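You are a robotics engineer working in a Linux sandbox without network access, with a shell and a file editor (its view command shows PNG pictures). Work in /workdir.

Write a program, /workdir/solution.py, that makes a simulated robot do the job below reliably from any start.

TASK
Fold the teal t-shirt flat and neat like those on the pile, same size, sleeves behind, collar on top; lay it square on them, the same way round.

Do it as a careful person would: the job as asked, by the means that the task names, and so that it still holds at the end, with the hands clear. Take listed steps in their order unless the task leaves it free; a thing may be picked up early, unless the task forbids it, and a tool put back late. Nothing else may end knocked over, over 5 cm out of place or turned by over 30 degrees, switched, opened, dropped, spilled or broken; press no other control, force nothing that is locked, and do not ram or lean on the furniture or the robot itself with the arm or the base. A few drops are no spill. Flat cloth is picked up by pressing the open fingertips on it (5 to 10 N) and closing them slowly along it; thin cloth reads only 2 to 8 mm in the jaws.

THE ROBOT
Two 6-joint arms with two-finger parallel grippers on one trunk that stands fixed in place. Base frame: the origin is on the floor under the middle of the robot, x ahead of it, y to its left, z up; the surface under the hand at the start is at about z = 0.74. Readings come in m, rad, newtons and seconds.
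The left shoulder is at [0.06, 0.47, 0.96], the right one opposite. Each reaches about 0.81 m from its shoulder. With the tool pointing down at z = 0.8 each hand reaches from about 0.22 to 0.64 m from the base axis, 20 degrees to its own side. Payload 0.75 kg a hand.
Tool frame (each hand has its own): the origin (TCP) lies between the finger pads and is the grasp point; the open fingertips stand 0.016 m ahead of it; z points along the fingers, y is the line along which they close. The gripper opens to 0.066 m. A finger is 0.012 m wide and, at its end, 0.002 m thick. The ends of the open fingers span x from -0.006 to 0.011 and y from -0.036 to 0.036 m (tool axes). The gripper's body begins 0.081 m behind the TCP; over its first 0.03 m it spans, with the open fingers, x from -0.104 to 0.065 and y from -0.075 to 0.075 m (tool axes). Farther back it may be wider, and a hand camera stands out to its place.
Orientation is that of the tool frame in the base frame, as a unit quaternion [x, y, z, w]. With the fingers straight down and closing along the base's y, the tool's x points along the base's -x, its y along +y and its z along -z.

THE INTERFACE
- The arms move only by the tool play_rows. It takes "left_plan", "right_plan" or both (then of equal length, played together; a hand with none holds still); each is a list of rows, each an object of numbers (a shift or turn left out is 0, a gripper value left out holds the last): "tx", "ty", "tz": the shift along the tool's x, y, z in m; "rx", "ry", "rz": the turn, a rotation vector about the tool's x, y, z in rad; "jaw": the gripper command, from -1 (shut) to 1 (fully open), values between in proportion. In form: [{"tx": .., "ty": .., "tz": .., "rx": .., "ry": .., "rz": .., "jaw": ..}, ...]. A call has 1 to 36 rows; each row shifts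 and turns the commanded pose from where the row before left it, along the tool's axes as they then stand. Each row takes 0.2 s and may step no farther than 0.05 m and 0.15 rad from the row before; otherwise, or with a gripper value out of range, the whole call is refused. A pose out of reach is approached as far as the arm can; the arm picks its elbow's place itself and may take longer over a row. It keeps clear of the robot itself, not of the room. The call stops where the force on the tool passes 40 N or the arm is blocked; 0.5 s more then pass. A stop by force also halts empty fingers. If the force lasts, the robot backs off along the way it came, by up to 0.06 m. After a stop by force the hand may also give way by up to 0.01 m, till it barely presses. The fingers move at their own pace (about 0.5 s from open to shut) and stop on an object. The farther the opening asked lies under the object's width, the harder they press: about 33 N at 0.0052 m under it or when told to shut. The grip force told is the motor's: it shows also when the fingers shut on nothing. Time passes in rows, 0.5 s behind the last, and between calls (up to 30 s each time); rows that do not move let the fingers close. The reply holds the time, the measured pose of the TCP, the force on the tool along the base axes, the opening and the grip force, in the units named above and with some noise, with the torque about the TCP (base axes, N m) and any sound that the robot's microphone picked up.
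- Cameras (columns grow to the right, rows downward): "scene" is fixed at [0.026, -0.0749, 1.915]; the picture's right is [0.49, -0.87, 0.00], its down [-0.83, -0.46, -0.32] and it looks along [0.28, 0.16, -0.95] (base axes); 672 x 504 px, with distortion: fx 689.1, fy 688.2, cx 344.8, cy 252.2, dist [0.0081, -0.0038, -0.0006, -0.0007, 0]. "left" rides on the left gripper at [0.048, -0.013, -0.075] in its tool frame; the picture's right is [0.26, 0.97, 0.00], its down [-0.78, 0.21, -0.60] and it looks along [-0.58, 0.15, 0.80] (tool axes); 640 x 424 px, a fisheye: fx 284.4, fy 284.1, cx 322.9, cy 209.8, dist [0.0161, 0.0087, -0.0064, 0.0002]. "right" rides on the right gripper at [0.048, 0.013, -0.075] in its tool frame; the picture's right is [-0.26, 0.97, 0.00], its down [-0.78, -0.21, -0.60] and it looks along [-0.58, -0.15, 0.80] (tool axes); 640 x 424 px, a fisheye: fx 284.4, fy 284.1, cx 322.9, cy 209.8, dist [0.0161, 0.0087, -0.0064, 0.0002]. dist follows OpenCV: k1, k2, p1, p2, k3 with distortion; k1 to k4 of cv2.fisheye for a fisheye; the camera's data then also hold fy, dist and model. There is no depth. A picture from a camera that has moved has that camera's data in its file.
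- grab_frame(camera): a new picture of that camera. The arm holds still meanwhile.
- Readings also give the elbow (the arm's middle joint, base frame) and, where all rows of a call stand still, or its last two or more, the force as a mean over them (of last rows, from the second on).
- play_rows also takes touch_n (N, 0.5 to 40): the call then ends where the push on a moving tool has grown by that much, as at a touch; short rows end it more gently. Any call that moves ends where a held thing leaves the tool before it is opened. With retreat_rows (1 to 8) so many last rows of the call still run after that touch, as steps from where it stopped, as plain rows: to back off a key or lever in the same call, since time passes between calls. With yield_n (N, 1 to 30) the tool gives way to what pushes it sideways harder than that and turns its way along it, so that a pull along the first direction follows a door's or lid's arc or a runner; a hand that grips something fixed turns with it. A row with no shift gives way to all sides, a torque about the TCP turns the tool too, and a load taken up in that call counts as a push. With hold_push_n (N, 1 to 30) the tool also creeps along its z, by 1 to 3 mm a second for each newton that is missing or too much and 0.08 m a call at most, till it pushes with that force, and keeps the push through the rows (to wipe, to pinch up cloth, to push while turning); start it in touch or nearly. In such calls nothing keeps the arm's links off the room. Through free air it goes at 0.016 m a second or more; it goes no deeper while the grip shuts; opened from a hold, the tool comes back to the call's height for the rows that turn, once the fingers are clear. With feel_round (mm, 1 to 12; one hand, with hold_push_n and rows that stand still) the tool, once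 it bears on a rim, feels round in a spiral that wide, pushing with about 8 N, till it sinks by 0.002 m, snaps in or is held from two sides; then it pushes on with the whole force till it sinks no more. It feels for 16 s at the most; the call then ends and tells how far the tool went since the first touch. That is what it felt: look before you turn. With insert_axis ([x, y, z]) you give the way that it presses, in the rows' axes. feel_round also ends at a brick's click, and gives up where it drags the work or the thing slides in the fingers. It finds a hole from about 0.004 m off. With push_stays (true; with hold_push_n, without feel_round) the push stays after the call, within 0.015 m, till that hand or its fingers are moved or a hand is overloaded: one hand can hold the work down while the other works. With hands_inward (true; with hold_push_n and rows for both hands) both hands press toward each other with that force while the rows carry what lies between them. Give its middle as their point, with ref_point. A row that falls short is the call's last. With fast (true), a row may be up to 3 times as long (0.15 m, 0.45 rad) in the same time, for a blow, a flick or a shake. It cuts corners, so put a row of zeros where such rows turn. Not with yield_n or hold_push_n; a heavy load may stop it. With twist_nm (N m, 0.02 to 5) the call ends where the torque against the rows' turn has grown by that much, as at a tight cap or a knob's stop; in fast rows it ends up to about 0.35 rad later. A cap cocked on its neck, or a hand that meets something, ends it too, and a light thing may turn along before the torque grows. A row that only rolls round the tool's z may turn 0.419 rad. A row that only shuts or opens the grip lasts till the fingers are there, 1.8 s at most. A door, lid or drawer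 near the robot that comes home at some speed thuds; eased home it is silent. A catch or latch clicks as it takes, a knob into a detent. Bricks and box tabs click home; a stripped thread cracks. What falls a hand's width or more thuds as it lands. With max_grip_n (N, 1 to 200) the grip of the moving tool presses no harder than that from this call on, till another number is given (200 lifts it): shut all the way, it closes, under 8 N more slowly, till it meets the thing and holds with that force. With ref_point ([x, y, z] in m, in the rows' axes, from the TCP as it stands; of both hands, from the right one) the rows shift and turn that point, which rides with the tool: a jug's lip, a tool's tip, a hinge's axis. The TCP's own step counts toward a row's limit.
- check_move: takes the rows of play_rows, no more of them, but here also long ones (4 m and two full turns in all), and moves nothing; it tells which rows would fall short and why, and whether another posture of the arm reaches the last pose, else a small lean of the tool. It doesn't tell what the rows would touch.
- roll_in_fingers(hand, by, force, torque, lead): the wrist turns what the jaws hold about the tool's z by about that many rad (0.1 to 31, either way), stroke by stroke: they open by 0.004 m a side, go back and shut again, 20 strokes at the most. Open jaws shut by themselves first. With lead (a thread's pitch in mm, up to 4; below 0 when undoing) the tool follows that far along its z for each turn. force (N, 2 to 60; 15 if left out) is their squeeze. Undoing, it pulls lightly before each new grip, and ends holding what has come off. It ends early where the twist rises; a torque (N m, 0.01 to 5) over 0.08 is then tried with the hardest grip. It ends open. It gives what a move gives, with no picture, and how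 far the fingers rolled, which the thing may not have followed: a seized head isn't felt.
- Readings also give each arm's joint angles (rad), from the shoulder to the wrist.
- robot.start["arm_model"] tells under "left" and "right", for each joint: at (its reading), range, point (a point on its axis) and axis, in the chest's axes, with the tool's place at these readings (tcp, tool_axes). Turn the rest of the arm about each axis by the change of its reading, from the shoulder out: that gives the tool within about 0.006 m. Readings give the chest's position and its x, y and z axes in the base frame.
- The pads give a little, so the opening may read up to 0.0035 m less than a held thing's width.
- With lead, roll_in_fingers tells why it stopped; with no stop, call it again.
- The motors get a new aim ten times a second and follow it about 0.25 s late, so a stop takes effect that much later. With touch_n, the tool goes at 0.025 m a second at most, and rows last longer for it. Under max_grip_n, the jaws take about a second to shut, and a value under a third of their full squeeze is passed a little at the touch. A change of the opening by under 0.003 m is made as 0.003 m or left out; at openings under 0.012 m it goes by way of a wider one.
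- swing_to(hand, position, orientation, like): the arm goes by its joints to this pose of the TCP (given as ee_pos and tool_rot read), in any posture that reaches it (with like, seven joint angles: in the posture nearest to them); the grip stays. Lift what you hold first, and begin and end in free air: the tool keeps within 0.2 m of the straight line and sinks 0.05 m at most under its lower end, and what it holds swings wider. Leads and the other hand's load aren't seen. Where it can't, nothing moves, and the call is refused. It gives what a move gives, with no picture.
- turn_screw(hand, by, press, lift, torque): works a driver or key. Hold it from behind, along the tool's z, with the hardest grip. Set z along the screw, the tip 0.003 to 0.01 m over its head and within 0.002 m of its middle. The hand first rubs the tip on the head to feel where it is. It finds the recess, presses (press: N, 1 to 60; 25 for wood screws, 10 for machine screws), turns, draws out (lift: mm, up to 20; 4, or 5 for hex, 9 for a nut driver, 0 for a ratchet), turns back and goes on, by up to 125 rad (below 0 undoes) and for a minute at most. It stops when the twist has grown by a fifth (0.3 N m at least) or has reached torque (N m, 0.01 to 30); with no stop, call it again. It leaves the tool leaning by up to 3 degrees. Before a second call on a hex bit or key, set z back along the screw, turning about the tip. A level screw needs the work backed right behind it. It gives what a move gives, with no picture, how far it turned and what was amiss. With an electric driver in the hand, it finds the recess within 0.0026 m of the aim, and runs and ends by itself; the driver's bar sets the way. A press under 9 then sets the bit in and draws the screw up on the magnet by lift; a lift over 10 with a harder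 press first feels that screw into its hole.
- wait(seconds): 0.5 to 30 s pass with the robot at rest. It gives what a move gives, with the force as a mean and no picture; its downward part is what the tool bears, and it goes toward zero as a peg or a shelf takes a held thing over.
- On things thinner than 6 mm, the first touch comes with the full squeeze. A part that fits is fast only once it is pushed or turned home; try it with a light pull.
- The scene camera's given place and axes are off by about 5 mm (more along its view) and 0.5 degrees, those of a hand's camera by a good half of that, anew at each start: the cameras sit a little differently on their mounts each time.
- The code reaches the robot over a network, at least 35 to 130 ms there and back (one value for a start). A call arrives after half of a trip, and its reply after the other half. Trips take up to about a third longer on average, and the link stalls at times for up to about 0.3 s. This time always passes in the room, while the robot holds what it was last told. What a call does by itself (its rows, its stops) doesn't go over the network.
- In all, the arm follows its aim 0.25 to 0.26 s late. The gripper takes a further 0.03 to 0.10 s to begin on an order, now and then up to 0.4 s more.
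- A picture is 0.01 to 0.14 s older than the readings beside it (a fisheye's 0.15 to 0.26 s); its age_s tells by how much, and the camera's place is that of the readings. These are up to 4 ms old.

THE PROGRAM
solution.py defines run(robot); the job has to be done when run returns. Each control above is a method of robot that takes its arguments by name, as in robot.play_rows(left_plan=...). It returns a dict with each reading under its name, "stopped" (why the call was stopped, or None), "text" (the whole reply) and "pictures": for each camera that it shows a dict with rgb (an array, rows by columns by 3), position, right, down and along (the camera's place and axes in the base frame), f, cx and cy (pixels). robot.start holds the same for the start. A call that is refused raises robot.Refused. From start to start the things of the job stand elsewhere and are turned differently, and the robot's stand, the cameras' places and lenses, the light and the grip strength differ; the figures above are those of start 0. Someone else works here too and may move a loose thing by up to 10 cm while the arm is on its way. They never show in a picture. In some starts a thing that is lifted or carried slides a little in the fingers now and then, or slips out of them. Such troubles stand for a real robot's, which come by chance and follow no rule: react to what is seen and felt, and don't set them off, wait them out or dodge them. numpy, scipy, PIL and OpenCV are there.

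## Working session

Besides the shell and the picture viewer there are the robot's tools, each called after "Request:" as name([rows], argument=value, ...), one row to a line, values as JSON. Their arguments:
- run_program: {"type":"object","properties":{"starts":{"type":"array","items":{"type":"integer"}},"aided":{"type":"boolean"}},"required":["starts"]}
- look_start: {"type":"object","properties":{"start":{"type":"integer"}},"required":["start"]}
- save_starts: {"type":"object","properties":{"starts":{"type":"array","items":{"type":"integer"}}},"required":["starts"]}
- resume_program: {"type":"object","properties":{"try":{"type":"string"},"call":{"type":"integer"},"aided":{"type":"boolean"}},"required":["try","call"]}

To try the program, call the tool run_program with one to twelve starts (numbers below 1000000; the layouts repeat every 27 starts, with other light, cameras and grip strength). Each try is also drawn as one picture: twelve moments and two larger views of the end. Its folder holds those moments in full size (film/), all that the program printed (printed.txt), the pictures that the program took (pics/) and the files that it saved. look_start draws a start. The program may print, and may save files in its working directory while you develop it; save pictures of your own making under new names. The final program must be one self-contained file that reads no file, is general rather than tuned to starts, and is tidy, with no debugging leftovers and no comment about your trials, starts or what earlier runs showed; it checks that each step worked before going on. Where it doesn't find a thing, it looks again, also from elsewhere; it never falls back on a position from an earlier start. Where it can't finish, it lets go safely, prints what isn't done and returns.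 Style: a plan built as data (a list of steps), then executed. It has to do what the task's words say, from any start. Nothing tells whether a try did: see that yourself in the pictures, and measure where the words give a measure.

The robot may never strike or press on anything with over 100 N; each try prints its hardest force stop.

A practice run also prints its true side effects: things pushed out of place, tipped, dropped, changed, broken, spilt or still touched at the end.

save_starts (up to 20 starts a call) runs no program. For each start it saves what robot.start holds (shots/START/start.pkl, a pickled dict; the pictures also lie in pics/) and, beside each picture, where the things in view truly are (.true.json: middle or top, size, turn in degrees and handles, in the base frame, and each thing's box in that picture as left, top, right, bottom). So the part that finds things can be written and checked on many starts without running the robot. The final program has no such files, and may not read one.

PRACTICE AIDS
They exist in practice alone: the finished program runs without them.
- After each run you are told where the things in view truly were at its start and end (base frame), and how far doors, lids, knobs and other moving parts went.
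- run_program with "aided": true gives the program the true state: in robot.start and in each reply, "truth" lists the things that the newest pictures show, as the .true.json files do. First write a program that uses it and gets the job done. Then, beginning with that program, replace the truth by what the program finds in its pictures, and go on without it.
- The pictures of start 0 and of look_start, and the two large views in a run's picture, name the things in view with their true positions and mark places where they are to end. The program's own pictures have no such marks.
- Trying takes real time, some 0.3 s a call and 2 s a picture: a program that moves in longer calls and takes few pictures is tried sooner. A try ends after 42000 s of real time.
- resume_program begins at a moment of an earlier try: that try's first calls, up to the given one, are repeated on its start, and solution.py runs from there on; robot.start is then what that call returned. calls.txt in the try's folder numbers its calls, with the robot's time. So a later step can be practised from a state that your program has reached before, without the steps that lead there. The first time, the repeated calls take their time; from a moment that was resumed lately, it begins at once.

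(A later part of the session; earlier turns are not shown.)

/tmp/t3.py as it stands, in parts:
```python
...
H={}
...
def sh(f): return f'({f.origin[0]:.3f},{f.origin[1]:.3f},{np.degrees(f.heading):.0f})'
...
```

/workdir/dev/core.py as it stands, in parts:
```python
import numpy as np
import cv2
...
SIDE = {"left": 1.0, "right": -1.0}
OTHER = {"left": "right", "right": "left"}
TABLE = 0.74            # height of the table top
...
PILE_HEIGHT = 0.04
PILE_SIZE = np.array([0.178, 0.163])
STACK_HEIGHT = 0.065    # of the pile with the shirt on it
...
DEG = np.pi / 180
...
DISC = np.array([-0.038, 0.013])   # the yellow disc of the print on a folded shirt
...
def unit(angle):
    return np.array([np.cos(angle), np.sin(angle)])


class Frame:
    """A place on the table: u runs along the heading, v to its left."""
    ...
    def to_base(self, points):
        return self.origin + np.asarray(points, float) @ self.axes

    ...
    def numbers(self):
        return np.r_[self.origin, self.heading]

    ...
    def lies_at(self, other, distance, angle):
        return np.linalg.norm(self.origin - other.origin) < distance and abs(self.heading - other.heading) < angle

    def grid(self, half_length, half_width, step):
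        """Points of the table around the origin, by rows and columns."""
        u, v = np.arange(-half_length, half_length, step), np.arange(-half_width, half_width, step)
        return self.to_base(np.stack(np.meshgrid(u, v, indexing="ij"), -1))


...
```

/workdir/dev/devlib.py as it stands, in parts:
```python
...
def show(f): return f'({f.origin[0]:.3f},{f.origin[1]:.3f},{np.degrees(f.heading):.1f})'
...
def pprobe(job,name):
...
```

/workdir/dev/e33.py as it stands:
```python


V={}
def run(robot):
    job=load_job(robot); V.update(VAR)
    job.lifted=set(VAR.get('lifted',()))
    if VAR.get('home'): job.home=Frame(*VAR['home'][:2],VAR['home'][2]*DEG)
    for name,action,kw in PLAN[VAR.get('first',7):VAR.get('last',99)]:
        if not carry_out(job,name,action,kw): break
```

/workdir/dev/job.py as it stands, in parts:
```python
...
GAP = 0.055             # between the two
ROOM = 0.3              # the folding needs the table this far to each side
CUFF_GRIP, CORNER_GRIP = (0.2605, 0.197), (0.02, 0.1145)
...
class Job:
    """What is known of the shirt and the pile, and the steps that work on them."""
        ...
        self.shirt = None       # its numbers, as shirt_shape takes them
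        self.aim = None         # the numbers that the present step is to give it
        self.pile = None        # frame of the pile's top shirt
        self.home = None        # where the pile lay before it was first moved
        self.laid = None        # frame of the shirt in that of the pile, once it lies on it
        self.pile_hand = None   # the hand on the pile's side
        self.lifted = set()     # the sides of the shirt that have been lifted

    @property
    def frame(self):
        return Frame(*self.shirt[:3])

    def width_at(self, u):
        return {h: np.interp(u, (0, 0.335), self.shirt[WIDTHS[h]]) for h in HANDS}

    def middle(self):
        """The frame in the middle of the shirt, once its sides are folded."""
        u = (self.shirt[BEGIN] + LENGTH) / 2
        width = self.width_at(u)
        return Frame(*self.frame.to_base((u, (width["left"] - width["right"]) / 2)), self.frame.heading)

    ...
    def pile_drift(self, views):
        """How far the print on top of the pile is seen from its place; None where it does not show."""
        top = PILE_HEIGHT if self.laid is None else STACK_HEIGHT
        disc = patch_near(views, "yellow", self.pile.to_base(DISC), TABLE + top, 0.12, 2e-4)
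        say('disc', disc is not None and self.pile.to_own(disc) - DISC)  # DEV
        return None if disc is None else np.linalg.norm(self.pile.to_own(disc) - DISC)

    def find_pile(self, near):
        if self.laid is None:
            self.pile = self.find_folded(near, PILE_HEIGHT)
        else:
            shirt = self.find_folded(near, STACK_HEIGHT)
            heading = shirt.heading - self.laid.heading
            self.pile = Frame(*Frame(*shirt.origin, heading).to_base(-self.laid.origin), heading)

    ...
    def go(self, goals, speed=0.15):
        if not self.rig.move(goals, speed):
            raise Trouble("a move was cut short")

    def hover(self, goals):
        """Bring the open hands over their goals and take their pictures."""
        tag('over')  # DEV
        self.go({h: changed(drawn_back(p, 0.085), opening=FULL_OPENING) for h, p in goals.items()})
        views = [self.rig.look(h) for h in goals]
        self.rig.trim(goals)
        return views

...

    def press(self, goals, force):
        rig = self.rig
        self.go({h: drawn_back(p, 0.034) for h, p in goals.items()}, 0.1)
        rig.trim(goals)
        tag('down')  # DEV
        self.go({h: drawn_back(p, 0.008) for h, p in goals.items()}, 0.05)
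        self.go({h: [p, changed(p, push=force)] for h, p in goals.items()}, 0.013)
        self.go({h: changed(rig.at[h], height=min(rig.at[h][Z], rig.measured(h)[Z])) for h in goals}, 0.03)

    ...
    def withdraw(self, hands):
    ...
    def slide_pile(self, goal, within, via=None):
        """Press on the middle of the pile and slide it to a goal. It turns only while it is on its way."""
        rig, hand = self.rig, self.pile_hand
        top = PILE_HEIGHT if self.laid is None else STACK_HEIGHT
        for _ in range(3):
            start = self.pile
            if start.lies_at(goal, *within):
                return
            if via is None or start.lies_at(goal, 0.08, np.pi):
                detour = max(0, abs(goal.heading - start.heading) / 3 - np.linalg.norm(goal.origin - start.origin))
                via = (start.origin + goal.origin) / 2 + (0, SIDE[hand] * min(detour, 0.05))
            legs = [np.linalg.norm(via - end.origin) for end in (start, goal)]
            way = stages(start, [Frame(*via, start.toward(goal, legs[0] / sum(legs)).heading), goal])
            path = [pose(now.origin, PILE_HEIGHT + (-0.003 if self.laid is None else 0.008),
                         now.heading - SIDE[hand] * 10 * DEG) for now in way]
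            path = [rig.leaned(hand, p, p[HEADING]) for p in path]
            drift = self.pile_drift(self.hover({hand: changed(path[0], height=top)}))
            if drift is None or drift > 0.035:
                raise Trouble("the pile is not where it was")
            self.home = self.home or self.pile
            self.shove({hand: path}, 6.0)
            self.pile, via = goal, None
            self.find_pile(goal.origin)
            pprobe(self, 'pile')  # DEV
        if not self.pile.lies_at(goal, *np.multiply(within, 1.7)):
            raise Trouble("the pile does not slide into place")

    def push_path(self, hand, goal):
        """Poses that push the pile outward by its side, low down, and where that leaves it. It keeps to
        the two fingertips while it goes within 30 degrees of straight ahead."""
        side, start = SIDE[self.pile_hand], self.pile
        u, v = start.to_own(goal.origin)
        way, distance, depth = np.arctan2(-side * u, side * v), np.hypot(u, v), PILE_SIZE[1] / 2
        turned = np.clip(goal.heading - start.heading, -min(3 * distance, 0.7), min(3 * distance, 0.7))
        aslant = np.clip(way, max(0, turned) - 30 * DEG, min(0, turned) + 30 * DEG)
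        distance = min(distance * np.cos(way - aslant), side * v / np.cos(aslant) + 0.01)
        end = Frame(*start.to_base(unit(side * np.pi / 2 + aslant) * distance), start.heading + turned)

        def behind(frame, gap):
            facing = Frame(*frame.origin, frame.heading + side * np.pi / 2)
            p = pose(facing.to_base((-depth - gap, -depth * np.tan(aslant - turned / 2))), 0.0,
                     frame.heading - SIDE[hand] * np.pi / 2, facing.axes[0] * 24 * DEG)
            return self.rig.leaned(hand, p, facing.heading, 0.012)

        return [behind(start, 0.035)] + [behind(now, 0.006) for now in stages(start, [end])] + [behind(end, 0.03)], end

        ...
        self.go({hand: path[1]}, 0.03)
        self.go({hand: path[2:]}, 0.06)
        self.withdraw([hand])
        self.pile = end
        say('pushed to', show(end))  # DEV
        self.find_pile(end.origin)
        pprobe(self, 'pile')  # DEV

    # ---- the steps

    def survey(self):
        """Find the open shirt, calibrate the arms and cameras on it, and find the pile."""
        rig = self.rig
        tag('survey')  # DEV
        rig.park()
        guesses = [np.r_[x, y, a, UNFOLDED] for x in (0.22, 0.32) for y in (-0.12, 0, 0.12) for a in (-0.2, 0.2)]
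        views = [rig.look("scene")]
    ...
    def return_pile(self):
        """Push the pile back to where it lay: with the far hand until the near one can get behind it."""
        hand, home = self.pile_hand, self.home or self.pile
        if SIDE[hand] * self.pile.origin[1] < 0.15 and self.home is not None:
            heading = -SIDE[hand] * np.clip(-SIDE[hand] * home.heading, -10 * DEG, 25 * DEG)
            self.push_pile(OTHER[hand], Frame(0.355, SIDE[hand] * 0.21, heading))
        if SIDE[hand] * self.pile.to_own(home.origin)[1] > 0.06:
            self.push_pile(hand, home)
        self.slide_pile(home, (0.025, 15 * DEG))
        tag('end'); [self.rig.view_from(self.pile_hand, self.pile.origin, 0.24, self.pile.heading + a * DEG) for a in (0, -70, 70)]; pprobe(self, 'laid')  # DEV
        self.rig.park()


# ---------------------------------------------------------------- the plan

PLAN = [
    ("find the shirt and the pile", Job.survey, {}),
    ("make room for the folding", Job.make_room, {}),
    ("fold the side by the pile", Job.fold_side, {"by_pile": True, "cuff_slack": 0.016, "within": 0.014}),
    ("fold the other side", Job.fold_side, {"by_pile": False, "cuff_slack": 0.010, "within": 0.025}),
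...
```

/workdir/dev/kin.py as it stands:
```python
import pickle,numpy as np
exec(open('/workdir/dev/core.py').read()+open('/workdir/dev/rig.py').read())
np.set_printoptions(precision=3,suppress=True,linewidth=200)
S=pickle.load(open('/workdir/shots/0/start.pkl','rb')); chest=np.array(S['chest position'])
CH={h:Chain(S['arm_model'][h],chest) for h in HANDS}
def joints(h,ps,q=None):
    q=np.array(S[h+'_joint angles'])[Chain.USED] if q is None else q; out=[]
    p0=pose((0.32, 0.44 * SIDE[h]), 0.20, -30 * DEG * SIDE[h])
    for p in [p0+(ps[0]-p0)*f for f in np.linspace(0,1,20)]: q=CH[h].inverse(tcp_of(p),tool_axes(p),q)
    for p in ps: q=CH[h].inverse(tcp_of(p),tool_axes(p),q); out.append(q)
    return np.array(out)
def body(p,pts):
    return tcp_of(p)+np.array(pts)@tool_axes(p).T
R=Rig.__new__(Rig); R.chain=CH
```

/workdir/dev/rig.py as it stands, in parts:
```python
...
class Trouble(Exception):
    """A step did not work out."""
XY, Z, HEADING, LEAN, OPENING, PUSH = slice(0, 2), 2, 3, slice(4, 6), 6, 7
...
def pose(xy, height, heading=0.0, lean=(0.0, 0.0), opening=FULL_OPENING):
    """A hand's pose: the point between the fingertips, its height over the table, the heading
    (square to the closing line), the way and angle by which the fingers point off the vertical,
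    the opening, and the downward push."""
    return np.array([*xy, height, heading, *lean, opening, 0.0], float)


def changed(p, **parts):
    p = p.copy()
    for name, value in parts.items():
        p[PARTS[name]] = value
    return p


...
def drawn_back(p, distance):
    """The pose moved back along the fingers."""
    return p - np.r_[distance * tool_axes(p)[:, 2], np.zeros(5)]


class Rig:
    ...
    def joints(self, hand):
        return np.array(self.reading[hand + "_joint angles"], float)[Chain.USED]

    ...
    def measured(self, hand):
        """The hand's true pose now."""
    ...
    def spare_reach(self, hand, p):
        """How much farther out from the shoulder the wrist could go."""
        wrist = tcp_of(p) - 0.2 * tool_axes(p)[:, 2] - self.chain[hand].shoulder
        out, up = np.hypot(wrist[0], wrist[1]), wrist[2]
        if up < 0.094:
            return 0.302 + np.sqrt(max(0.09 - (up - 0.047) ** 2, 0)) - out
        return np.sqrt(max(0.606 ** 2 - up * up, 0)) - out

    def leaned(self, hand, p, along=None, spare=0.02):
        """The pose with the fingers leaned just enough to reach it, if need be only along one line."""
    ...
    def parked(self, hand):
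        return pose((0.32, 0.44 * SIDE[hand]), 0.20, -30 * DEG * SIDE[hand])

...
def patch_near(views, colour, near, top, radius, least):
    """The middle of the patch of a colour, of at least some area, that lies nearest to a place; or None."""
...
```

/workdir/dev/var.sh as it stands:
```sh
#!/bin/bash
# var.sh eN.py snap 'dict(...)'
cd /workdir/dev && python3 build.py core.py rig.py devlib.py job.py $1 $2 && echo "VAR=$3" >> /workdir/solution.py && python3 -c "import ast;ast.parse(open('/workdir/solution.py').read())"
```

```bash
cd /workdir/dev && python3 - <<'E'
s=open('job.py').read()
a=s.index("    def push_path(self, hand, goal):"); b=s.index("    # ---- the steps")
s=s[:a]+'''    def behind(self, hand, frame, way, gap=0.0):
        """A hand's pose with its fingertips on the table behind the pile, which it is to push this way."""
        ahead, depth = unit(frame.heading + way), np.hypot(*PILE_SIZE * unit(way)) / 2
        heading = frame.heading + way - np.pi * np.sign(way) * (hand == self.pile_hand)
        return pose(frame.origin - ahead * (depth + gap), 0.0, heading, ahead * 26 * DEG)

    def pushes(self, hand, start, lengths, bends):
        """The pushes with which a hand can steer the pile like a cart, outward or away from the robot:
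        for each its way in the pile's frame, the frames that the pile passes, and how much it bends."""
        def within_reach(frame, way, gap):
            p = self.behind(hand, frame, way, gap)
            return 0.003 < self.rig.spare_reach(hand, p) < 0.38 and p[0] - p[OPENING] / 2 * abs(np.sin(p[HEADING])) > TABLE_EDGE

        for way in [w for w in (SIDE[self.pile_hand] * SIDEWAYS, 0.0) if within_reach(start, w, 0.02)]:
            for length, *curvatures in itertools.product(lengths, bends, bends):
                frames, step = [start], length / 8
                for turned in np.repeat(curvatures, 4) * step:
                    frames.append(Frame(*frames[-1].to_base(unit(way + turned / 2) * step), frames[-1].heading + turned))
                if within_reach(frames[-1], way, 0.0):
                    yield way, frames, np.abs(curvatures).sum()

    def best_push(self, start, goal):
        """How far from a goal the best push of the pile's own hand leaves it, that push's way and its frames."""
        lengths = np.linalg.norm(goal.origin - start.origin) * np.array([0.8, 1.0])
        return min(((frames[-1].off(goal) + 0.0015 * bend, way, frames)
                    for way, frames, bend in self.pushes(self.pile_hand, start, lengths, np.linspace(-5, 5, 7))),
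                   key=lambda push: push[0], default=(np.inf, None, None))

    def push_pile(self, hand, way, frames):
        """Push the pile through these frames by its lowest shirt, and find it again."""
        rig = self.rig
        path = [self.behind(hand, frames[0], way, 0.022)] + [self.behind(hand, frame, way) for frame in frames]
        path = [rig.leaned(hand, p, p[HEADING], 0.01) for p in path]
        self.go({OTHER[hand]: rig.parked(OTHER[hand])})
        self.hover_by_pile(hand, changed(path[0], height=0.02))
        tag('push')  # DEV
        self.go({hand: drawn_back(path[0], 0.014)}, 0.08)
        self.go({hand: path[:2]}, 0.02)
        self.go({hand: path[2:] + [drawn_back(path[-1], 0.03)]}, 0.06)
        self.withdraw([hand])
        self.pile = frames[-1]
        say('pushed', hand, round(way / DEG), show(frames[0]), show(frames[len(frames) // 2]), show(self.pile))  # DEV
        self.find_pile(self.pile.origin)
        pprobe(self, 'pile')  # DEV

'''+s[b:]
s=s.replace('''            drift = self.pile_drift(self.hover({hand: changed(path[0], height=top)}))
            if drift is None or drift > 0.035:
                raise Trouble("the pile is not where it was")
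''','''            self.hover_by_pile(hand, changed(path[0], height=self.pile_top))
''')
s=s.replace('''        top = PILE_HEIGHT if self.laid is None else STACK_HEIGHT
        for _ in range(3):
            start = self.pile''','''        for _ in range(3):
            start = self.pile''')
s=s.replace('''        top = PILE_HEIGHT if self.laid is None else STACK_HEIGHT
        disc = patch_near(views, "yellow", self.pile.to_base(DISC), TABLE + top, 0.12, 2e-4)''','''        disc = patch_near(views, "yellow", self.pile.to_base(DISC), TABLE + self.pile_top, 0.12, 2e-4)''')
s=s.replace('''    def width_at(self, u):''','''    @property
    def pile_top(self):
        return PILE_HEIGHT if self.laid is None else STACK_HEIGHT

    def width_at(self, u):''')
s=s.replace('''    def press(self, goals, force):''','''    def hover_by_pile(self, hand, goal):
        """Hover, and see that the pile still lies as measured."""
        drift = self.pile_drift(self.hover({hand: goal}))
        if drift is None or drift > 0.035:
            raise Trouble("the pile is not where it was")

    def press(self, goals, force):''')
a=s.index('''        """Push the pile back to where it lay'''); b=s.index("        tag('end');")
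s=s[:a]+'''        """Push the pile back to where it lay: with the far hand until the near one can get behind it."""
        hand, far, home = self.pile_hand, OTHER[self.pile_hand], self.home or self.pile
        for _ in range(6):
            if self.pile.lies_at(home, 0.022, 12 * DEG):
                break
            left_over, way, frames = self.best_push(self.pile, home)
            if way is None:
                lengths = np.array([0.18, 0.215, 0.25]) - SIDE[hand] * self.pile.origin[1]
                pushes = list(self.pushes(far, self.pile, lengths[lengths > 0.02], np.linspace(-4, 4, 5)))
                if not pushes:
                    break
                self.push_pile(far, *min(pushes, key=lambda p: self.best_push(p[1][-1], home)[0] + 0.0015 * p[2])[:2])
            elif left_over < self.pile.off(home):
                self.push_pile(hand, way, frames if self.pile.off(home) < 0.2 else frames[:5])
            else:
                break
        self.slide_pile(home, (0.032, 20 * DEG))
'''+s[b:]
s=s.replace("if not self.pile.lies_at(goal, *np.multiply(within, 1.7)):","if not self.pile.lies_at(goal, within[0] + 0.01, within[1] + 4 * DEG):")
s=s.replace("ROOM = 0.3 ","TABLE_EDGE = 0.24       # the table begins no farther out than this\nSIDEWAYS = 84 * DEG     # square to a folded shirt's side, which tapers\nROOM = 0.3 ")
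open('job.py','w').write(s)
s=open('core.py').read()
s=s.replace("import numpy as np","import itertools\n\nimport numpy as np",1)
s=s.replace('''    def grid(self,''','''    def off(self, other):
        """About how far the edges of a folded shirt in this frame lie from those of one in the other."""
        return np.hypot(np.linalg.norm(self.origin - other.origin), 0.1 * (self.heading - other.heading))

    def grid(self,''')
open('core.py','w').write(s)
E
cat > /tmp/t4.py <<'E'
exec(open('/tmp/t3.py').read().split('FACES=')[0]); H[9]=(0.568,-0.242,29)
def say(*a): pass
tag=say; pprobe=say
J=Job.__new__(Job); J.rig=R; J.pile_hand='right'; R.park=lambda:0; R.view_from=say
def pp(h,way,frames):
    ps=[J.behind(h,frames[0],way,0.022)]+[J.behind(h,f,way) for f in frames]; ps=[R.leaned(h,p,p[HEADING],0.01) for p in ps]; ps=[drawn_back(changed(ps[0],height=0.02),0.085)]+ps
    q=np.degrees(joints(h,ps)); J.pile=frames[-1]
    print(f'  {h[0]}{way/DEG:.0f} {sh(frames[4])} {sh(J.pile)} sp{min(R.spare_reach(h,p) for p in ps)*1000:.0f} q5>{np.abs(q[:,4]).min():.0f} q6<{np.abs(q[:,5]).max():.0f}',end='')
J.push_pile=pp; J.slide_pile=lambda g,w: print('   res',round(np.linalg.norm(J.pile.origin-g.origin)*1000),round(np.degrees(J.pile.heading-g.heading)))
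for k,(x,y,a) in sorted(H.items()):
    J.home=Frame(x,y,a*DEG); J.pile=Frame(0.378,0.015,-3*DEG); print(k,sh(J.home),end=''); t=time.time(); J.return_pile()
print(time.time()-t)
E
python3 /tmp/t4.py; grep -n SNAP ../runs/055_start8/log.txt; grep -B1 -A1 -E ' (41[0-9])\.' ../runs/055_start8/calls.txt
```

```text
26 [9]
0 (0.454,-0.296,13)34:SNAP lay_on_pile 402.2
45:SNAP check_stack 416.0
99:SNAP return_pile 506.4
284 407.7 s grab_frame
285 410.7 s play_rows
286 411.8 s wait
287 411.9 s grab_frame
288 414.9 s play_rows
289 416.0 s wait
290 416.1 s grab_frame
291 416.1 s grab_frame
292 419.9 s play_rows
293 422.9 s play_rowsTraceback (most recent call last):
  File "/tmp/t4.py", line 11, in <module>
    J.home=Frame(x,y,a*DEG); J.pile=Frame(0.378,0.015,-3*DEG); print(k,sh(J.home),end=''); t=time.time(); J.return_pile()
                                                                                                          ~~~~~~~~~~~~~^^
  File "<string>", line 634, in return_pile
  File "/tmp/t4.py", line 7, in pp
    q=np.degrees(joints(h,ps)); J.pile=frames[-1]
                 ~~~~~~^^^^^^
  File "<string>", line 11, in joints
ValueError: setting an array element with a sequence. The requested array has an inhomogeneous shape after 1 dimensions. The detected shape was (7,) + inhomogeneous part.
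```

```bash
cd /workdir/dev && sed -i 's/^    q=np.degrees(joints(h,ps)); J.pile=frames\[-1\]/    try: q=np.degrees(joints(h,ps))\n    except Exception: print("FAIL",[round(R.spare_reach(h,p)*1000) for p in ps],end=""); q=np.zeros((1,6))\n    J.pile=frames[-1]/' /tmp/t4.py && python3 /tmp/t4.py
```

```text
26 [9]
0 (0.454,-0.296,13)FAIL [97, 86, 82, 48, 17, -11, -18]  r0 (0.495,-0.031,-40) (0.495,-0.031,-40) sp-18 q5>0 q6<0   res 268 -53
1 (0.444,-0.388,-32)FAIL [97, 86, 82, 29, -16, -24, -22]  r0 (0.544,-0.090,-61) (0.544,-0.090,-61) sp-24 q5>0 q6<0   res 315 -29
2 (0.537,-0.288,-21)FAIL [97, 86, 82, 37, -2, -19, -24]  r0 (0.525,-0.062,-52) (0.525,-0.062,-52) sp-24 q5>0 q6<0   res 227 -31
3 (0.387,-0.222,-2)   res 237 -1
4 (0.383,-0.227,-8)   res 242 5
5 (0.369,-0.343,22)FAIL [97, 86, 82, 35, -6, -20, -24]  r0 (0.530,-0.068,-54) (0.530,-0.068,-54) sp-24 q5>0 q6<0   res 319 -76
6 (0.392,-0.375,31)FAIL [97, 86, 82, 31, -12, -23, -23]  r0 (0.539,-0.082,-59) (0.539,-0.082,-59) sp-23 q5>0 q6<0   res 328 -90
7 (0.403,-0.478,33)FAIL [97, 86, 82, 19, -17, -24, -13]  r0 (0.560,-0.129,-74) (0.560,-0.129,-74) sp-24 q5>0 q6<0   res 383 -107
8 (0.386,-0.332,-16)FAIL [97, 86, 82, 36, -3, -19, -24]  r0 (0.527,-0.064,-53) (0.527,-0.064,-53) sp-24 q5>0 q6<0   res 303 -37
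9 (0.568,-0.242,29)FAIL [97, 86, 82, 40, 2, -16, -24]  r0 (0.518,-0.053,-49) (0.518,-0.053,-49) sp-24 q5>0 q6<0   res 195 -78
10 (0.412,-0.413,-11)FAIL [97, 86, 82, 26, -20, -24, -20]  r0 (0.549,-0.099,-64) (0.549,-0.099,-64) sp-24 q5>0 q6<0   res 342 -53
11 (0.376,-0.403,2)FAIL [97, 86, 82, 28, -18, -24, -21]  r0 (0.546,-0.094,-63) (0.546,-0.094,-63) sp-24 q5>0 q6<0   res 353 -65
12 (0.509,-0.287,-31)FAIL [97, 86, 82, 47, 15, -13, -19]  r0 (0.498,-0.033,-41) (0.498,-0.033,-41) sp-19 q5>0 q6<0   res 254 -10
13 (0.508,-0.481,5)FAIL [97, 86, 82, 16, -19, -23, -10]  r0 (0.563,-0.139,-76) (0.563,-0.139,-76) sp-23 q5>0 q6<0   res 347 -81
14 (0.507,-0.236,23)FAIL [97, 86, 82, 44, 11, -19, -22]  r0 (0.505,-0.040,-43) (0.505,-0.040,-43) sp-22 q5>0 q6<0   res 196 -66
15 (0.449,-0.253,-8)FAIL [97, 86, 82, 52, 25, 0, -23]  r0 (0.482,-0.020,-35) (0.482,-0.020,-35) sp-23 q5>0 q6<0   res 235 -27
16 (0.426,-0.334,26)FAIL [97, 86, 82, 36, -4, -20, -24]  r0 (0.529,-0.066,-53) (0.529,-0.066,-53) sp-24 q5>0 q6<0   res 287 -79
17 (0.451,-0.363,-11)FAIL [97, 86, 82, 32, -11, -22, -23]  r0 (0.538,-0.079,-58) (0.538,-0.079,-58) sp-23 q5>0 q6<0   res 297 -47
18 (0.328,-0.321,7)   res 340 -10
19 (0.351,-0.272,4)   res 288 -7
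20 (0.366,-0.314,2)   res 329 -5
21 (0.457,-0.418,-27)FAIL [97, 86, 82, 25, -22, -25, -19]  r0 (0.551,-0.104,-66) (0.551,-0.104,-66) sp-25 q5>0 q6<0   res 328 -39
22 (0.404,-0.407,40)FAIL [97, 86, 82, 27, -19, -24, -21]  r0 (0.547,-0.096,-64) (0.547,-0.096,-64) sp-24 q5>0 q6<0   res 342 -104
23 (0.351,-0.440,17)FAIL [97, 86, 82, 23, -13, -25, -17]  r0 (0.554,-0.111,-68) (0.554,-0.111,-68) sp-25 q5>0 q6<0   res 386 -85
24 (0.421,-0.265,9)FAIL [97, 86, 82, 51, 23, -2, -13]  r0 (0.484,-0.022,-35) (0.484,-0.022,-35) sp-13 q5>0 q6<0   res 251 -44
25 (0.432,-0.287,20)FAIL [97, 86, 82, 49, 19, -8, -17]  r0 (0.491,-0.028,-38) (0.491,-0.028,-38) sp-17 q5>0 q6<0   res 266 -58
26 (0.340,-0.521,-10)FAIL [97, 86, 82, 14, -20, -22, -6]  r0 (0.565,-0.151,-80) (0.565,-0.151,-80) sp-22 q5>0 q6<0   res 434 -70
0.03585004806518555
numpy/linalg/_linalg.py:2431: RuntimeWarning: invalid value encountered in det
  r = _umath_linalg.det(a, signature=signature)
```

```bash
cd /workdir/dev && python3 - <<'E'
s=open('job.py').read()
a=s.index('''        """Push the pile back to where it lay'''); b=s.index("        tag('end');")
s=s[:a]+'''        """Push the pile back to where it lay: with the far hand until the near one can get behind it."""
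        hand, far, home = self.pile_hand, OTHER[self.pile_hand], self.home or self.pile
        for _ in range(6):
            if self.pile.lies_at(home, 0.022, 12 * DEG):
                break
            out = SIDE[hand] * self.pile.origin[1]
            if out < 0.13:
                pushes = self.pushes(far, self.pile, np.array([0.18, 0.215, 0.25]) - out, np.linspace(-4, 4, 5))
                push = min(pushes, key=lambda p: self.best_push(p[1][-1], home)[0] + 0.0015 * p[2], default=None)
                if push is None:
                    break
                self.push_pile(far, *push[:2])
            else:
                left_over, way, frames = self.best_push(self.pile, home)
                if left_over > self.pile.off(home):
                    break
                self.push_pile(hand, way, frames if self.pile.off(home) < 0.2 else frames[:5])
        self.slide_pile(home, (0.032, 20 * DEG))
'''+s[b:]
s=s.replace("if within_reach(frames[-1], way, 0.0):","if all(within_reach(frame, way, 0.0) for frame in frames[4::4]):")
open('job.py','w').write(s)
E
python3 /tmp/t4.py
```

```text
26 [9]
0 (0.454,-0.296,13)  l-84 (0.393,-0.081,8) (0.416,-0.176,8) sp25 q5>26 q6<86FAIL [-1, 18, 33, 47, 60, 73, 86, 94, 101, 109, 116]  r-84 (0.435,-0.236,14) (0.457,-0.295,14) sp-1 q5>0 q6<0   res 3 1
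1 (0.444,-0.388,-32)  l-84 (0.393,-0.081,8) (0.416,-0.176,8) sp25 q5>26 q6<86FAIL [-1, 18, 33, 50, 67, 83, 98]  r-84 (0.443,-0.280,8) (0.443,-0.280,8) sp-1 q5>0 q6<0  r-84 (0.449,-0.333,-7) (0.440,-0.387,-23) sp71 q5>68 q6<48   res 4 9
2 (0.537,-0.288,-21)  l-84 (0.374,-0.082,-14) (0.360,-0.179,-14) sp19 q5>27 q6<86  r0 (0.450,-0.229,-44) (0.450,-0.229,-44) sp144 q5>38 q6<124  r0 (0.491,-0.262,-34) (0.537,-0.287,-24) sp138 q5>34 q6<122   res 1 -3
3 (0.387,-0.222,-2)  l-84 (0.383,-0.082,-3) (0.388,-0.180,-3) sp23 q5>27 q6<86FAIL [-12, 11, 29, 33, 37, 41, 45, 50, 54, 58, 62]  r-84 (0.389,-0.201,-3) (0.390,-0.222,-3) sp-12 q5>0 q6<0   res 3 -1
4 (0.383,-0.227,-8)  l-84 (0.383,-0.082,-3) (0.388,-0.180,-3) sp23 q5>27 q6<86FAIL [-12, 11, 29, 31, 34, 37, 40, 44, 49, 54, 59]  r-84 (0.389,-0.204,-8) (0.388,-0.227,-8) sp-12 q5>0 q6<0   res 5 0
5 (0.369,-0.343,22)  l-84 (0.374,-0.082,-14) (0.360,-0.179,-14) sp19 q5>27 q6<86FAIL [-14, 11, 26, 47, 68, 88, 109, 136, 163, 190, 216]  r-84 (0.354,-0.261,-6) (0.370,-0.341,17) sp-14 q5>0 q6<0   res 2 -5
6 (0.392,-0.375,31)  l-84 (0.374,-0.082,-14) (0.360,-0.179,-14) sp19 q5>27 q6<86FAIL [-14, 11, 26, 55, 84, 112, 140]  r-84 (0.362,-0.278,5) (0.362,-0.278,5) sp-14 q5>0 q6<0  r-84 (0.376,-0.327,15) (0.399,-0.372,29) sp105 q5>42 q6<46   res 8 -2
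7 (0.403,-0.478,33)  l-84 (0.374,-0.082,-14) (0.360,-0.179,-14) sp19 q5>27 q6<86FAIL [-14, 11, 26, 64, 102, 138, 173]  r-84 (0.357,-0.330,0) (0.357,-0.330,0) sp-14 q5>0 q6<0  r-84 (0.371,-0.406,8) (0.403,-0.476,30) sp138 q5>31 q6<44   res 2 -3
8 (0.386,-0.332,-16)  l-84 (0.383,-0.082,-3) (0.388,-0.180,-3) sp23 q5>27 q6<86FAIL [-12, 11, 29, 44, 59, 73, 87, 94, 101, 109, 117]  r-84 (0.392,-0.256,-3) (0.387,-0.332,-18) sp-12 q5>0 q6<0   res 1 -2
9 (0.568,-0.242,29)  l-84 (0.402,-0.079,19) (0.459,-0.157,42) sp19 q5>22 q6<86  r-84 (0.513,-0.200,48) (0.564,-0.247,35) sp67 q5>53 q6<73   res 6 6
10 (0.412,-0.413,-11)  l-84 (0.383,-0.082,-3) (0.388,-0.180,-3) sp23 q5>27 q6<86FAIL [-12, 11, 29, 57, 84, 110, 135]  r-84 (0.406,-0.295,8) (0.406,-0.295,8) sp-12 q5>0 q6<0  r-84 (0.414,-0.354,-3) (0.415,-0.412,-9) sp106 q5>60 q6<44   res 3 2
11 (0.376,-0.403,2)  l-84 (0.383,-0.082,-3) (0.388,-0.180,-3) sp23 q5>27 q6<86FAIL [-12, 11, 29, 46, 63, 81, 98]  r-84 (0.384,-0.291,-14) (0.384,-0.291,-14) sp-12 q5>0 q6<0  r-84 (0.376,-0.347,-14) (0.377,-0.403,2) sp57 q5>52 q6<38   res 1 0
12 (0.509,-0.287,-31)  l-84 (0.374,-0.082,-14) (0.360,-0.179,-14) sp19 q5>27 q6<86  r0 (0.441,-0.221,-41) (0.515,-0.275,-32) sp154 q5>38 q6<124   res 13 -1
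13 (0.508,-0.481,5)  l-84 (0.393,-0.081,8) (0.425,-0.173,19) sp30 q5>26 q6<86  r-84 (0.474,-0.324,4) (0.474,-0.324,4) sp26 q5>68 q6<52  r-84 (0.488,-0.403,4) (0.502,-0.482,4) sp71 q5>53 q6<57   res 6 -1
14 (0.507,-0.236,23)  l-84 (0.402,-0.079,19) (0.452,-0.162,31) sp26 q5>22 q6<86  r-84 (0.479,-0.199,31) (0.505,-0.237,26) sp44 q5>66 q6<61   res 2 3
15 (0.449,-0.253,-8)  l-84 (0.402,-0.079,19) (0.435,-0.171,8) sp19 q5>22 q6<86FAIL [-5, 12, 18, 23, 27, 32, 36, 36, 37, 37, 39]  r-84 (0.443,-0.211,4) (0.447,-0.253,-8) sp-5 q5>0 q6<0   res 2 0
16 (0.426,-0.334,26)  l-84 (0.383,-0.082,-3) (0.388,-0.180,-3) sp23 q5>27 q6<86FAIL [-12, 11, 29, 48, 67, 85, 103, 129, 154, 178, 201]  r-84 (0.398,-0.259,5) (0.427,-0.332,27) sp-12 q5>0 q6<0   res 3 1
17 (0.451,-0.363,-11)  l-84 (0.393,-0.081,8) (0.416,-0.176,8) sp25 q5>26 q6<86FAIL [-1, 18, 33, 49, 64, 78, 92, 93, 96, 99, 103]  r-84 (0.440,-0.268,8) (0.448,-0.363,-10) sp-1 q5>0 q6<0   res 3 1
18 (0.328,-0.321,7)  l-84 (0.364,-0.081,-25) (0.341,-0.175,-14) sp33 q5>27 q6<86FAIL [-13, 14, 34, 50, 67, 83, 99, 123, 147, 171, 196]  r-84 (0.331,-0.248,-14) (0.334,-0.320,7) sp-13 q5>0 q6<0   res 6 0
19 (0.351,-0.272,4)  l-84 (0.374,-0.082,-14) (0.360,-0.179,-14) sp19 q5>27 q6<86FAIL [-14, 11, 26, 36, 47, 57, 67, 83, 98, 114, 129]  r-84 (0.353,-0.225,-14) (0.352,-0.272,-1) sp-14 q5>0 q6<0   res 1 -5
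20 (0.366,-0.314,2)  l-84 (0.371,-0.100,-16) (0.364,-0.214,-3) sp11 q5>27 q6<86  r-84 (0.366,-0.264,-3) (0.371,-0.314,2) sp30 q5>62 q6<35   res 5 0
21 (0.457,-0.418,-27)  l-84 (0.402,-0.079,19) (0.435,-0.171,8) sp19 q5>22 q6<86FAIL [-5, 12, 18, 38, 57, 74, 90]  r-84 (0.465,-0.291,8) (0.465,-0.291,8) sp-5 q5>0 q6<0  r-84 (0.471,-0.354,-10) (0.456,-0.416,-28) sp66 q5>69 q6<50   res 2 -1
22 (0.404,-0.407,40)  l-84 (0.358,-0.097,-29) (0.338,-0.210,-3) sp24 q5>27 q6<86  r-84 (0.352,-0.313,7) (0.352,-0.313,7) sp39 q5>59 q6<35  r-84 (0.371,-0.363,22) (0.403,-0.406,38) sp146 q5>33 q6<46   res 1 -2
23 (0.351,-0.440,17)  l-84 (0.374,-0.082,-14) (0.360,-0.179,-14) sp19 q5>27 q6<86FAIL [-14, 11, 26, 55, 83, 112, 139]  r-84 (0.341,-0.308,-14) (0.341,-0.308,-14) sp-14 q5>0 q6<0  r-84 (0.339,-0.374,-2) (0.355,-0.438,17) sp96 q5>40 q6<37   res 4 0
24 (0.421,-0.265,9)  l-84 (0.383,-0.082,-3) (0.398,-0.179,8) sp33 q5>27 q6<86  r-84 (0.409,-0.222,8) (0.420,-0.265,8) sp11 q5>69 q6<44   res 2 -1
25 (0.432,-0.287,20)  l-84 (0.383,-0.082,-3) (0.398,-0.179,8) sp33 q5>27 q6<86  r-84 (0.412,-0.234,8) (0.431,-0.287,19) sp11 q5>59 q6<49   res 1 -1
26 (0.340,-0.521,-10)  l-84 (0.364,-0.081,-25) (0.332,-0.173,-25) sp14 q5>27 q6<86FAIL [-12, 14, 25, 74, 125, 175, 224]  r-84 (0.324,-0.345,8) (0.324,-0.345,8) sp-12 q5>0 q6<0  r-84 (0.339,-0.432,-1) (0.341,-0.520,-9) sp191 q5>44 q6<36   res 1 1
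0.9133319854736328
numpy/linalg/_linalg.py:2431: RuntimeWarning: invalid value encountered in det
  r = _umath_linalg.det(a, signature=signature)
```

```bash
cd /workdir/dev && python3 - <<'E'
s=open('job.py').read()
s=s.replace("def pushes(self, hand, start, lengths, bends):","def pushes(self, hand, start, lengths, bends, spare):")
s=s.replace("""            return 0.003 < self.rig.spare_reach(hand, p) < 0.38 and p[0] - p[OPENING] / 2 * abs(np.sin(p[HEADING])) > TABLE_EDGE
""","""            nearer_tip = p[XY][0] - p[OPENING] / 2 * abs(np.sin(p[HEADING]))
            return spare < self.rig.spare_reach(hand, p) < 0.38 and nearer_tip > TABLE_EDGE
""")
s=s.replace("def best_push(self, start, goal):","def best_push(self, start, goal, spare):")
s=s.replace("""        lengths = np.linalg.norm(goal.origin - start.origin) * np.array([0.8, 1.0])
        return min(((frames[-1].off(goal) + 0.0015 * bend, way, frames)
                    for way, frames, bend in self.pushes(self.pile_hand, start, lengths, np.linspace(-5, 5, 7))),
""","""        lengths = np.linalg.norm(goal.origin - start.origin) * np.array([0.8, 1.0])
        pushes = self.pushes(self.pile_hand, start, lengths, np.linspace(-5, 5, 7), spare)
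        return min(((frames[-1].off(goal) + 0.0015 * bend, way, frames) for way, frames, bend in pushes),
""")
s=s.replace("np.array([0.18, 0.215, 0.25]) - out, np.linspace(-4, 4, 5))","np.array([0.185, 0.215, 0.25]) - out, np.linspace(-4, 4, 5), 0.003)")
s=s.replace("self.best_push(p[1][-1], home)[0]","self.best_push(p[1][-1], home, 0.01)[0]")
s=s.replace("self.best_push(self.pile, home)","self.best_push(self.pile, home, -0.025)")
s=s.replace("self.hover_by_pile(hand, changed(path[0], height=0.02))","self.hover_by_pile(hand, rig.leaned(hand, changed(path[0], height=0.02), path[0][HEADING], 0.05))")
open('job.py','w').write(s)
t=open('/tmp/t4.py').read().replace("drawn_back(changed(ps[0],height=0.02),0.085)","drawn_back(R.leaned(h,changed(ps[0],height=0.02),ps[0][HEADING],0.05),0.085)")
t=t.replace("J.pile=frames[-1]\n","J.pile=Frame(*(frames[-1].numbers()+NZ*np.random.randn(3)*[0.01,0.01,0.08]))\n").replace("def say","import sys; NZ=float(sys.argv[1])\ndef say")
open('/tmp/t4.py','w').write(t)
E
python3 /tmp/t4.py 1
```

```text
26 [9]
0 (0.454,-0.296,13)  l-84 (0.393,-0.084,8) (0.419,-0.162,7) sp21 q5>26 q6<86  r-84 (0.435,-0.229,7) (0.462,-0.289,21) sp13 q5>64 q6<49   res 11 8
1 (0.444,-0.388,-32)  l-84 (0.393,-0.084,8) (0.433,-0.175,24) sp26 q5>26 q6<86  r-84 (0.461,-0.277,-6) (0.471,-0.271,-2) sp42 q5>72 q6<55  r-84 (0.466,-0.331,-20) (0.460,-0.379,-29) sp31 q5>78 q6<47   res 18 3
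2 (0.537,-0.288,-21)  l-84 (0.371,-0.100,-16) (0.361,-0.220,5) sp11 q5>27 q6<86  r0 (0.454,-0.234,-22) (0.548,-0.268,-15) sp183 q5>22 q6<135   res 22 6
3 (0.387,-0.222,-2)  l-84 (0.383,-0.085,-3) (0.378,-0.192,-8) sp19 q5>27 q6<86  r-84 (0.377,-0.208,-8) (0.376,-0.221,-8) sp17 q5>81 q6<33   res 11 -6
4 (0.383,-0.227,-8)  l-84 (0.383,-0.085,-3) (0.375,-0.193,0) sp19 q5>27 q6<86  r-84 (0.377,-0.211,0) (0.404,-0.218,3) sp30 q5>77 q6<37   res 23 11
5 (0.369,-0.343,22)  l-84 (0.373,-0.085,-14) (0.357,-0.190,-15) sp15 q5>27 q6<86  r-84 (0.355,-0.266,0) (0.378,-0.335,19) sp16 q5>49 q6<42   res 12 -3
6 (0.392,-0.375,31)  l-84 (0.373,-0.085,-14) (0.364,-0.175,-11) sp15 q5>27 q6<86  r-84 (0.363,-0.276,-1) (0.365,-0.260,-7) sp11 q5>68 q6<33  r-84 (0.373,-0.318,10) (0.400,-0.375,21) sp60 q5>43 q6<46   res 8 -10
7 (0.403,-0.478,33)  l-84 (0.373,-0.085,-14) (0.354,-0.173,-19) sp15 q5>27 q6<86  r-84 (0.340,-0.326,-4) (0.347,-0.317,5) sp14 q5>62 q6<30  r-84 (0.363,-0.401,5) (0.396,-0.484,37) sp148 q5>31 q6<43   res 9 4
8 (0.386,-0.332,-16)  l-84 (0.383,-0.085,-3) (0.388,-0.183,-2) sp19 q5>27 q6<86  r-84 (0.393,-0.257,-2) (0.395,-0.344,-18) sp16 q5>70 q6<37   res 15 -2
9 (0.568,-0.242,29)  l-84 (0.403,-0.081,20) (0.466,-0.151,50) sp13 q5>22 q6<86  r-84 (0.520,-0.193,43) (0.570,-0.254,27) sp47 q5>57 q6<72   res 12 -2
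10 (0.412,-0.413,-11)  l-84 (0.383,-0.085,-3) (0.412,-0.191,17) sp29 q5>27 q6<86  r-84 (0.426,-0.300,-15) (0.413,-0.287,-21) sp42 q5>74 q6<49  r-84 (0.406,-0.349,-3) (0.412,-0.408,-6) sp24 q5>59 q6<38   res 5 5
11 (0.376,-0.403,2)  l-84 (0.383,-0.085,-3) (0.381,-0.200,5) sp19 q5>27 q6<86  r-84 (0.383,-0.301,-15) (0.381,-0.305,-6) sp28 q5>73 q6<40  r-84 (0.381,-0.354,-6) (0.402,-0.410,-7) sp89 q5>54 q6<38   res 27 -9
12 (0.509,-0.287,-31)  l-84 (0.373,-0.085,-14) (0.360,-0.188,-7) sp15 q5>27 q6<86  r0 (0.444,-0.218,-32) (0.522,-0.265,-32) sp165 q5>32 q6<125   res 26 -1
13 (0.508,-0.481,5)  l-84 (0.393,-0.084,8) (0.429,-0.173,17) sp26 q5>26 q6<86  r-84 (0.472,-0.326,2) (0.474,-0.325,2) sp33 q5>69 q6<52  r-84 (0.490,-0.403,10) (0.532,-0.472,-4) sp65 q5>55 q6<57   res 26 -9
14 (0.507,-0.236,23)  l-84 (0.403,-0.081,20) (0.466,-0.155,32) sp20 q5>22 q6<86  r-84 (0.491,-0.193,23) (0.506,-0.235,17) sp40 q5>70 q6<63   res 2 -6
15 (0.449,-0.253,-8)  l-84 (0.393,-0.084,8) (0.398,-0.188,11) sp21 q5>26 q6<86  r-84 (0.411,-0.227,11) (0.403,-0.272,-3) sp31 q5>71 q6<45  r0 (0.428,-0.273,-3) (0.438,-0.277,-8) sp302 q5>19 q6<135   res 26 0
16 (0.426,-0.334,26)  l-84 (0.383,-0.085,-3) (0.384,-0.177,-2) sp19 q5>27 q6<86  r-84 (0.394,-0.258,5) (0.425,-0.325,36) sp13 q5>48 q6<51   res 9 10
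17 (0.451,-0.363,-11)  l-84 (0.393,-0.084,8) (0.404,-0.200,12) sp21 q5>26 q6<86  r-84 (0.430,-0.281,12) (0.442,-0.358,-13) sp36 q5>65 q6<45   res 10 -2
18 (0.328,-0.321,7)  l-84 (0.363,-0.083,-26) (0.326,-0.179,-12) sp29 q5>27 q6<86  r-84 (0.322,-0.250,-5) (0.329,-0.323,13) sp27 q5>56 q6<33   res 2 6
19 (0.351,-0.272,4)  l-84 (0.373,-0.085,-14) (0.359,-0.192,-13) sp15 q5>27 q6<86  r-84 (0.356,-0.232,-9) (0.351,-0.278,9) sp19 q5>67 q6<34   res 6 5
20 (0.366,-0.314,2)  l-84 (0.371,-0.100,-16) (0.364,-0.209,-5) sp11 q5>27 q6<86  r-84 (0.365,-0.262,-5) (0.367,-0.321,4) sp27 q5>63 q6<34   res 7 2
21 (0.457,-0.418,-27)  l-84 (0.403,-0.081,20) (0.437,-0.183,13) sp21 q5>22 q6<86  r-84 (0.464,-0.298,1) (0.459,-0.300,-6) sp24 q5>72 q6<52  r-84 (0.459,-0.359,-6) (0.451,-0.411,-28) sp34 q5>68 q6<44   res 10 -1
22 (0.404,-0.407,40)  l-84 (0.358,-0.097,-29) (0.325,-0.208,1) sp24 q5>27 q6<86  r-84 (0.347,-0.312,11) (0.337,-0.317,3) sp51 q5>57 q6<36  r-84 (0.353,-0.371,19) (0.379,-0.435,35) sp148 q5>33 q6<42   res 38 -5
23 (0.351,-0.440,17)  l-84 (0.373,-0.085,-14) (0.351,-0.177,-20) sp15 q5>27 q6<86  r-84 (0.332,-0.307,-8) (0.336,-0.304,-15) sp12 q5>65 q6<27  r-84 (0.332,-0.372,-2) (0.359,-0.437,19) sp94 q5>40 q6<36   res 9 2
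24 (0.421,-0.265,9)  l-84 (0.383,-0.085,-3) (0.403,-0.165,8) sp29 q5>27 q6<86  r-84 (0.415,-0.214,8) (0.429,-0.265,8) sp14 q5>70 q6<45   res 8 -1
25 (0.432,-0.287,20)  l-84 (0.383,-0.085,-3) (0.404,-0.173,10) sp29 q5>27 q6<86  r-84 (0.420,-0.230,10) (0.433,-0.281,21) sp26 q5>63 q6<48   res 6 1
26 (0.340,-0.521,-10)  l-84 (0.383,-0.085,-3) (0.394,-0.184,-7) sp19 q5>27 q6<86  r-84 (0.368,-0.352,-23) (0.358,-0.355,-11) sp13 q5>69 q6<35  r-84 (0.350,-0.438,-11) (0.337,-0.542,-15) sp127 q5>45 q6<35   res 21 -5
0.8298699855804443
```

```bash
cd /workdir/dev && ./var.sh e33.py ../runs/055_start8/snap_check_stack.pkl "dict(home=(0.444,-0.388,-32),first=9)"
```

```text
(no output)
```

Request:
resume_program(try="055_start8", call=291, aided=true)

```text
start 8: the program ran to its end; ended at 483 s after 42 calls; force stops 0; side effects: club pile was pushed out of place; picture: runs/057_start8/film.png
truly, at the start (base frame, m): teal t-shirt middle [0.388, 0.059, 0.742], its own corners (two of the hem, then the upper outer ends) [[0.201, -0.069, 0.742], [0.211, 0.2, 0.745], [0.483, 0.265, 0.743], [0.468, -0.153, 0.743]], the middle of its top edge [0.548, 0.053, 0.742], 100% lying open; folded teal t-shirt middle [0.386, -0.332, 0.77], turned -106.0 degrees; folded teal t-shirt middle [0.381, -0.347, 0.75], turned -109.0 degrees
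truly, at the end (base frame, m): teal t-shirt middle [0.439, -0.158, 0.793], its own corners (two of the hem, then the upper outer ends) [[0.484, -0.081, 0.79], [0.52, -0.168, 0.795], [0.495, -0.21, 0.79], [0.487, -0.142, 0.785]], the middle of its top edge [0.521, -0.13, 0.785], 30% lying open; folded teal t-shirt middle [0.442, -0.159, 0.77], turned -71.0 degrees; folded teal t-shirt middle [0.44, -0.156, 0.75], turned -71.0 degrees
Trying to put the pile back in its place: the pile is not where it was.
Trying to put the pile back in its place: the pile is not where it was.
Trying to put the pile back in its place: the pile is not where it was.
```

```bash
cd /workdir/dev && ./var.sh e33.py ../runs/055_start8/snap_check_stack.pkl "dict(home=(0.537,-0.288,-21),first=9)"
```

```text
(no output)
```

Request:
resume_program(try="055_start8", call=291, aided=true)

```text
start 8: the program ran to its end; ended at 496 s after 51 calls; force stops 0; side effects: club pile was pushed out of place; picture: runs/058_start8/film.png
truly, at the start (base frame, m): teal t-shirt middle [0.388, 0.059, 0.742], its own corners (two of the hem, then the upper outer ends) [[0.201, -0.069, 0.742], [0.211, 0.2, 0.745], [0.483, 0.265, 0.743], [0.468, -0.153, 0.743]], the middle of its top edge [0.548, 0.053, 0.742], 100% lying open; folded teal t-shirt middle [0.386, -0.332, 0.77], turned -106.0 degrees; folded teal t-shirt middle [0.381, -0.347, 0.75], turned -109.0 degrees
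truly, at the end (base frame, m): teal t-shirt middle [0.367, -0.171, 0.793], its own corners (two of the hem, then the upper outer ends) [[0.449, -0.136, 0.79], [0.424, -0.228, 0.795], [0.379, -0.246, 0.791], [0.414, -0.187, 0.785]], the middle of its top edge [0.449, -0.197, 0.785], 30% lying open; folded teal t-shirt middle [0.368, -0.173, 0.77], turned -108.0 degrees; folded teal t-shirt middle [0.365, -0.181, 0.75], turned -107.0 degrees
Trying to put the pile back in its place: a move was cut short.
Trying to put the pile back in its place: a move was cut short.
Trying to put the pile back in its place: a move was cut short.
```

```bash
cd /workdir/dev && ./var.sh e33.py ../runs/055_start8/snap_check_stack.pkl "dict(home=(0.404,-0.407,40),first=9)"
```

```text
(no output)
```

Request:
resume_program(try="055_start8", call=291, aided=true)

```text
start 8: the program ran to its end; ended at 483 s after 42 calls; force stops 0; side effects: club pile was pushed out of place; picture: runs/059_start8/film.png
truly, at the start (base frame, m): teal t-shirt middle [0.388, 0.059, 0.742], its own corners (two of the hem, then the upper outer ends) [[0.201, -0.069, 0.742], [0.211, 0.2, 0.745], [0.483, 0.265, 0.743], [0.468, -0.153, 0.743]], the middle of its top edge [0.548, 0.053, 0.742], 100% lying open; folded teal t-shirt middle [0.386, -0.332, 0.77], turned -106.0 degrees; folded teal t-shirt middle [0.381, -0.347, 0.75], turned -109.0 degrees
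truly, at the end (base frame, m): teal t-shirt middle [0.343, -0.17, 0.793], its own corners (two of the hem, then the upper outer ends) [[0.425, -0.135, 0.79], [0.401, -0.227, 0.795], [0.356, -0.245, 0.791], [0.391, -0.186, 0.785]], the middle of its top edge [0.426, -0.196, 0.785], 30% lying open; folded teal t-shirt middle [0.345, -0.172, 0.77], turned -108.0 degrees; folded teal t-shirt middle [0.342, -0.18, 0.75], turned -107.0 degrees
Trying to put the pile back in its place: the pile is not where it was.
Trying to put the pile back in its place: the pile is not where it was.
Trying to put the pile back in its place: the pile is not where it was.
```

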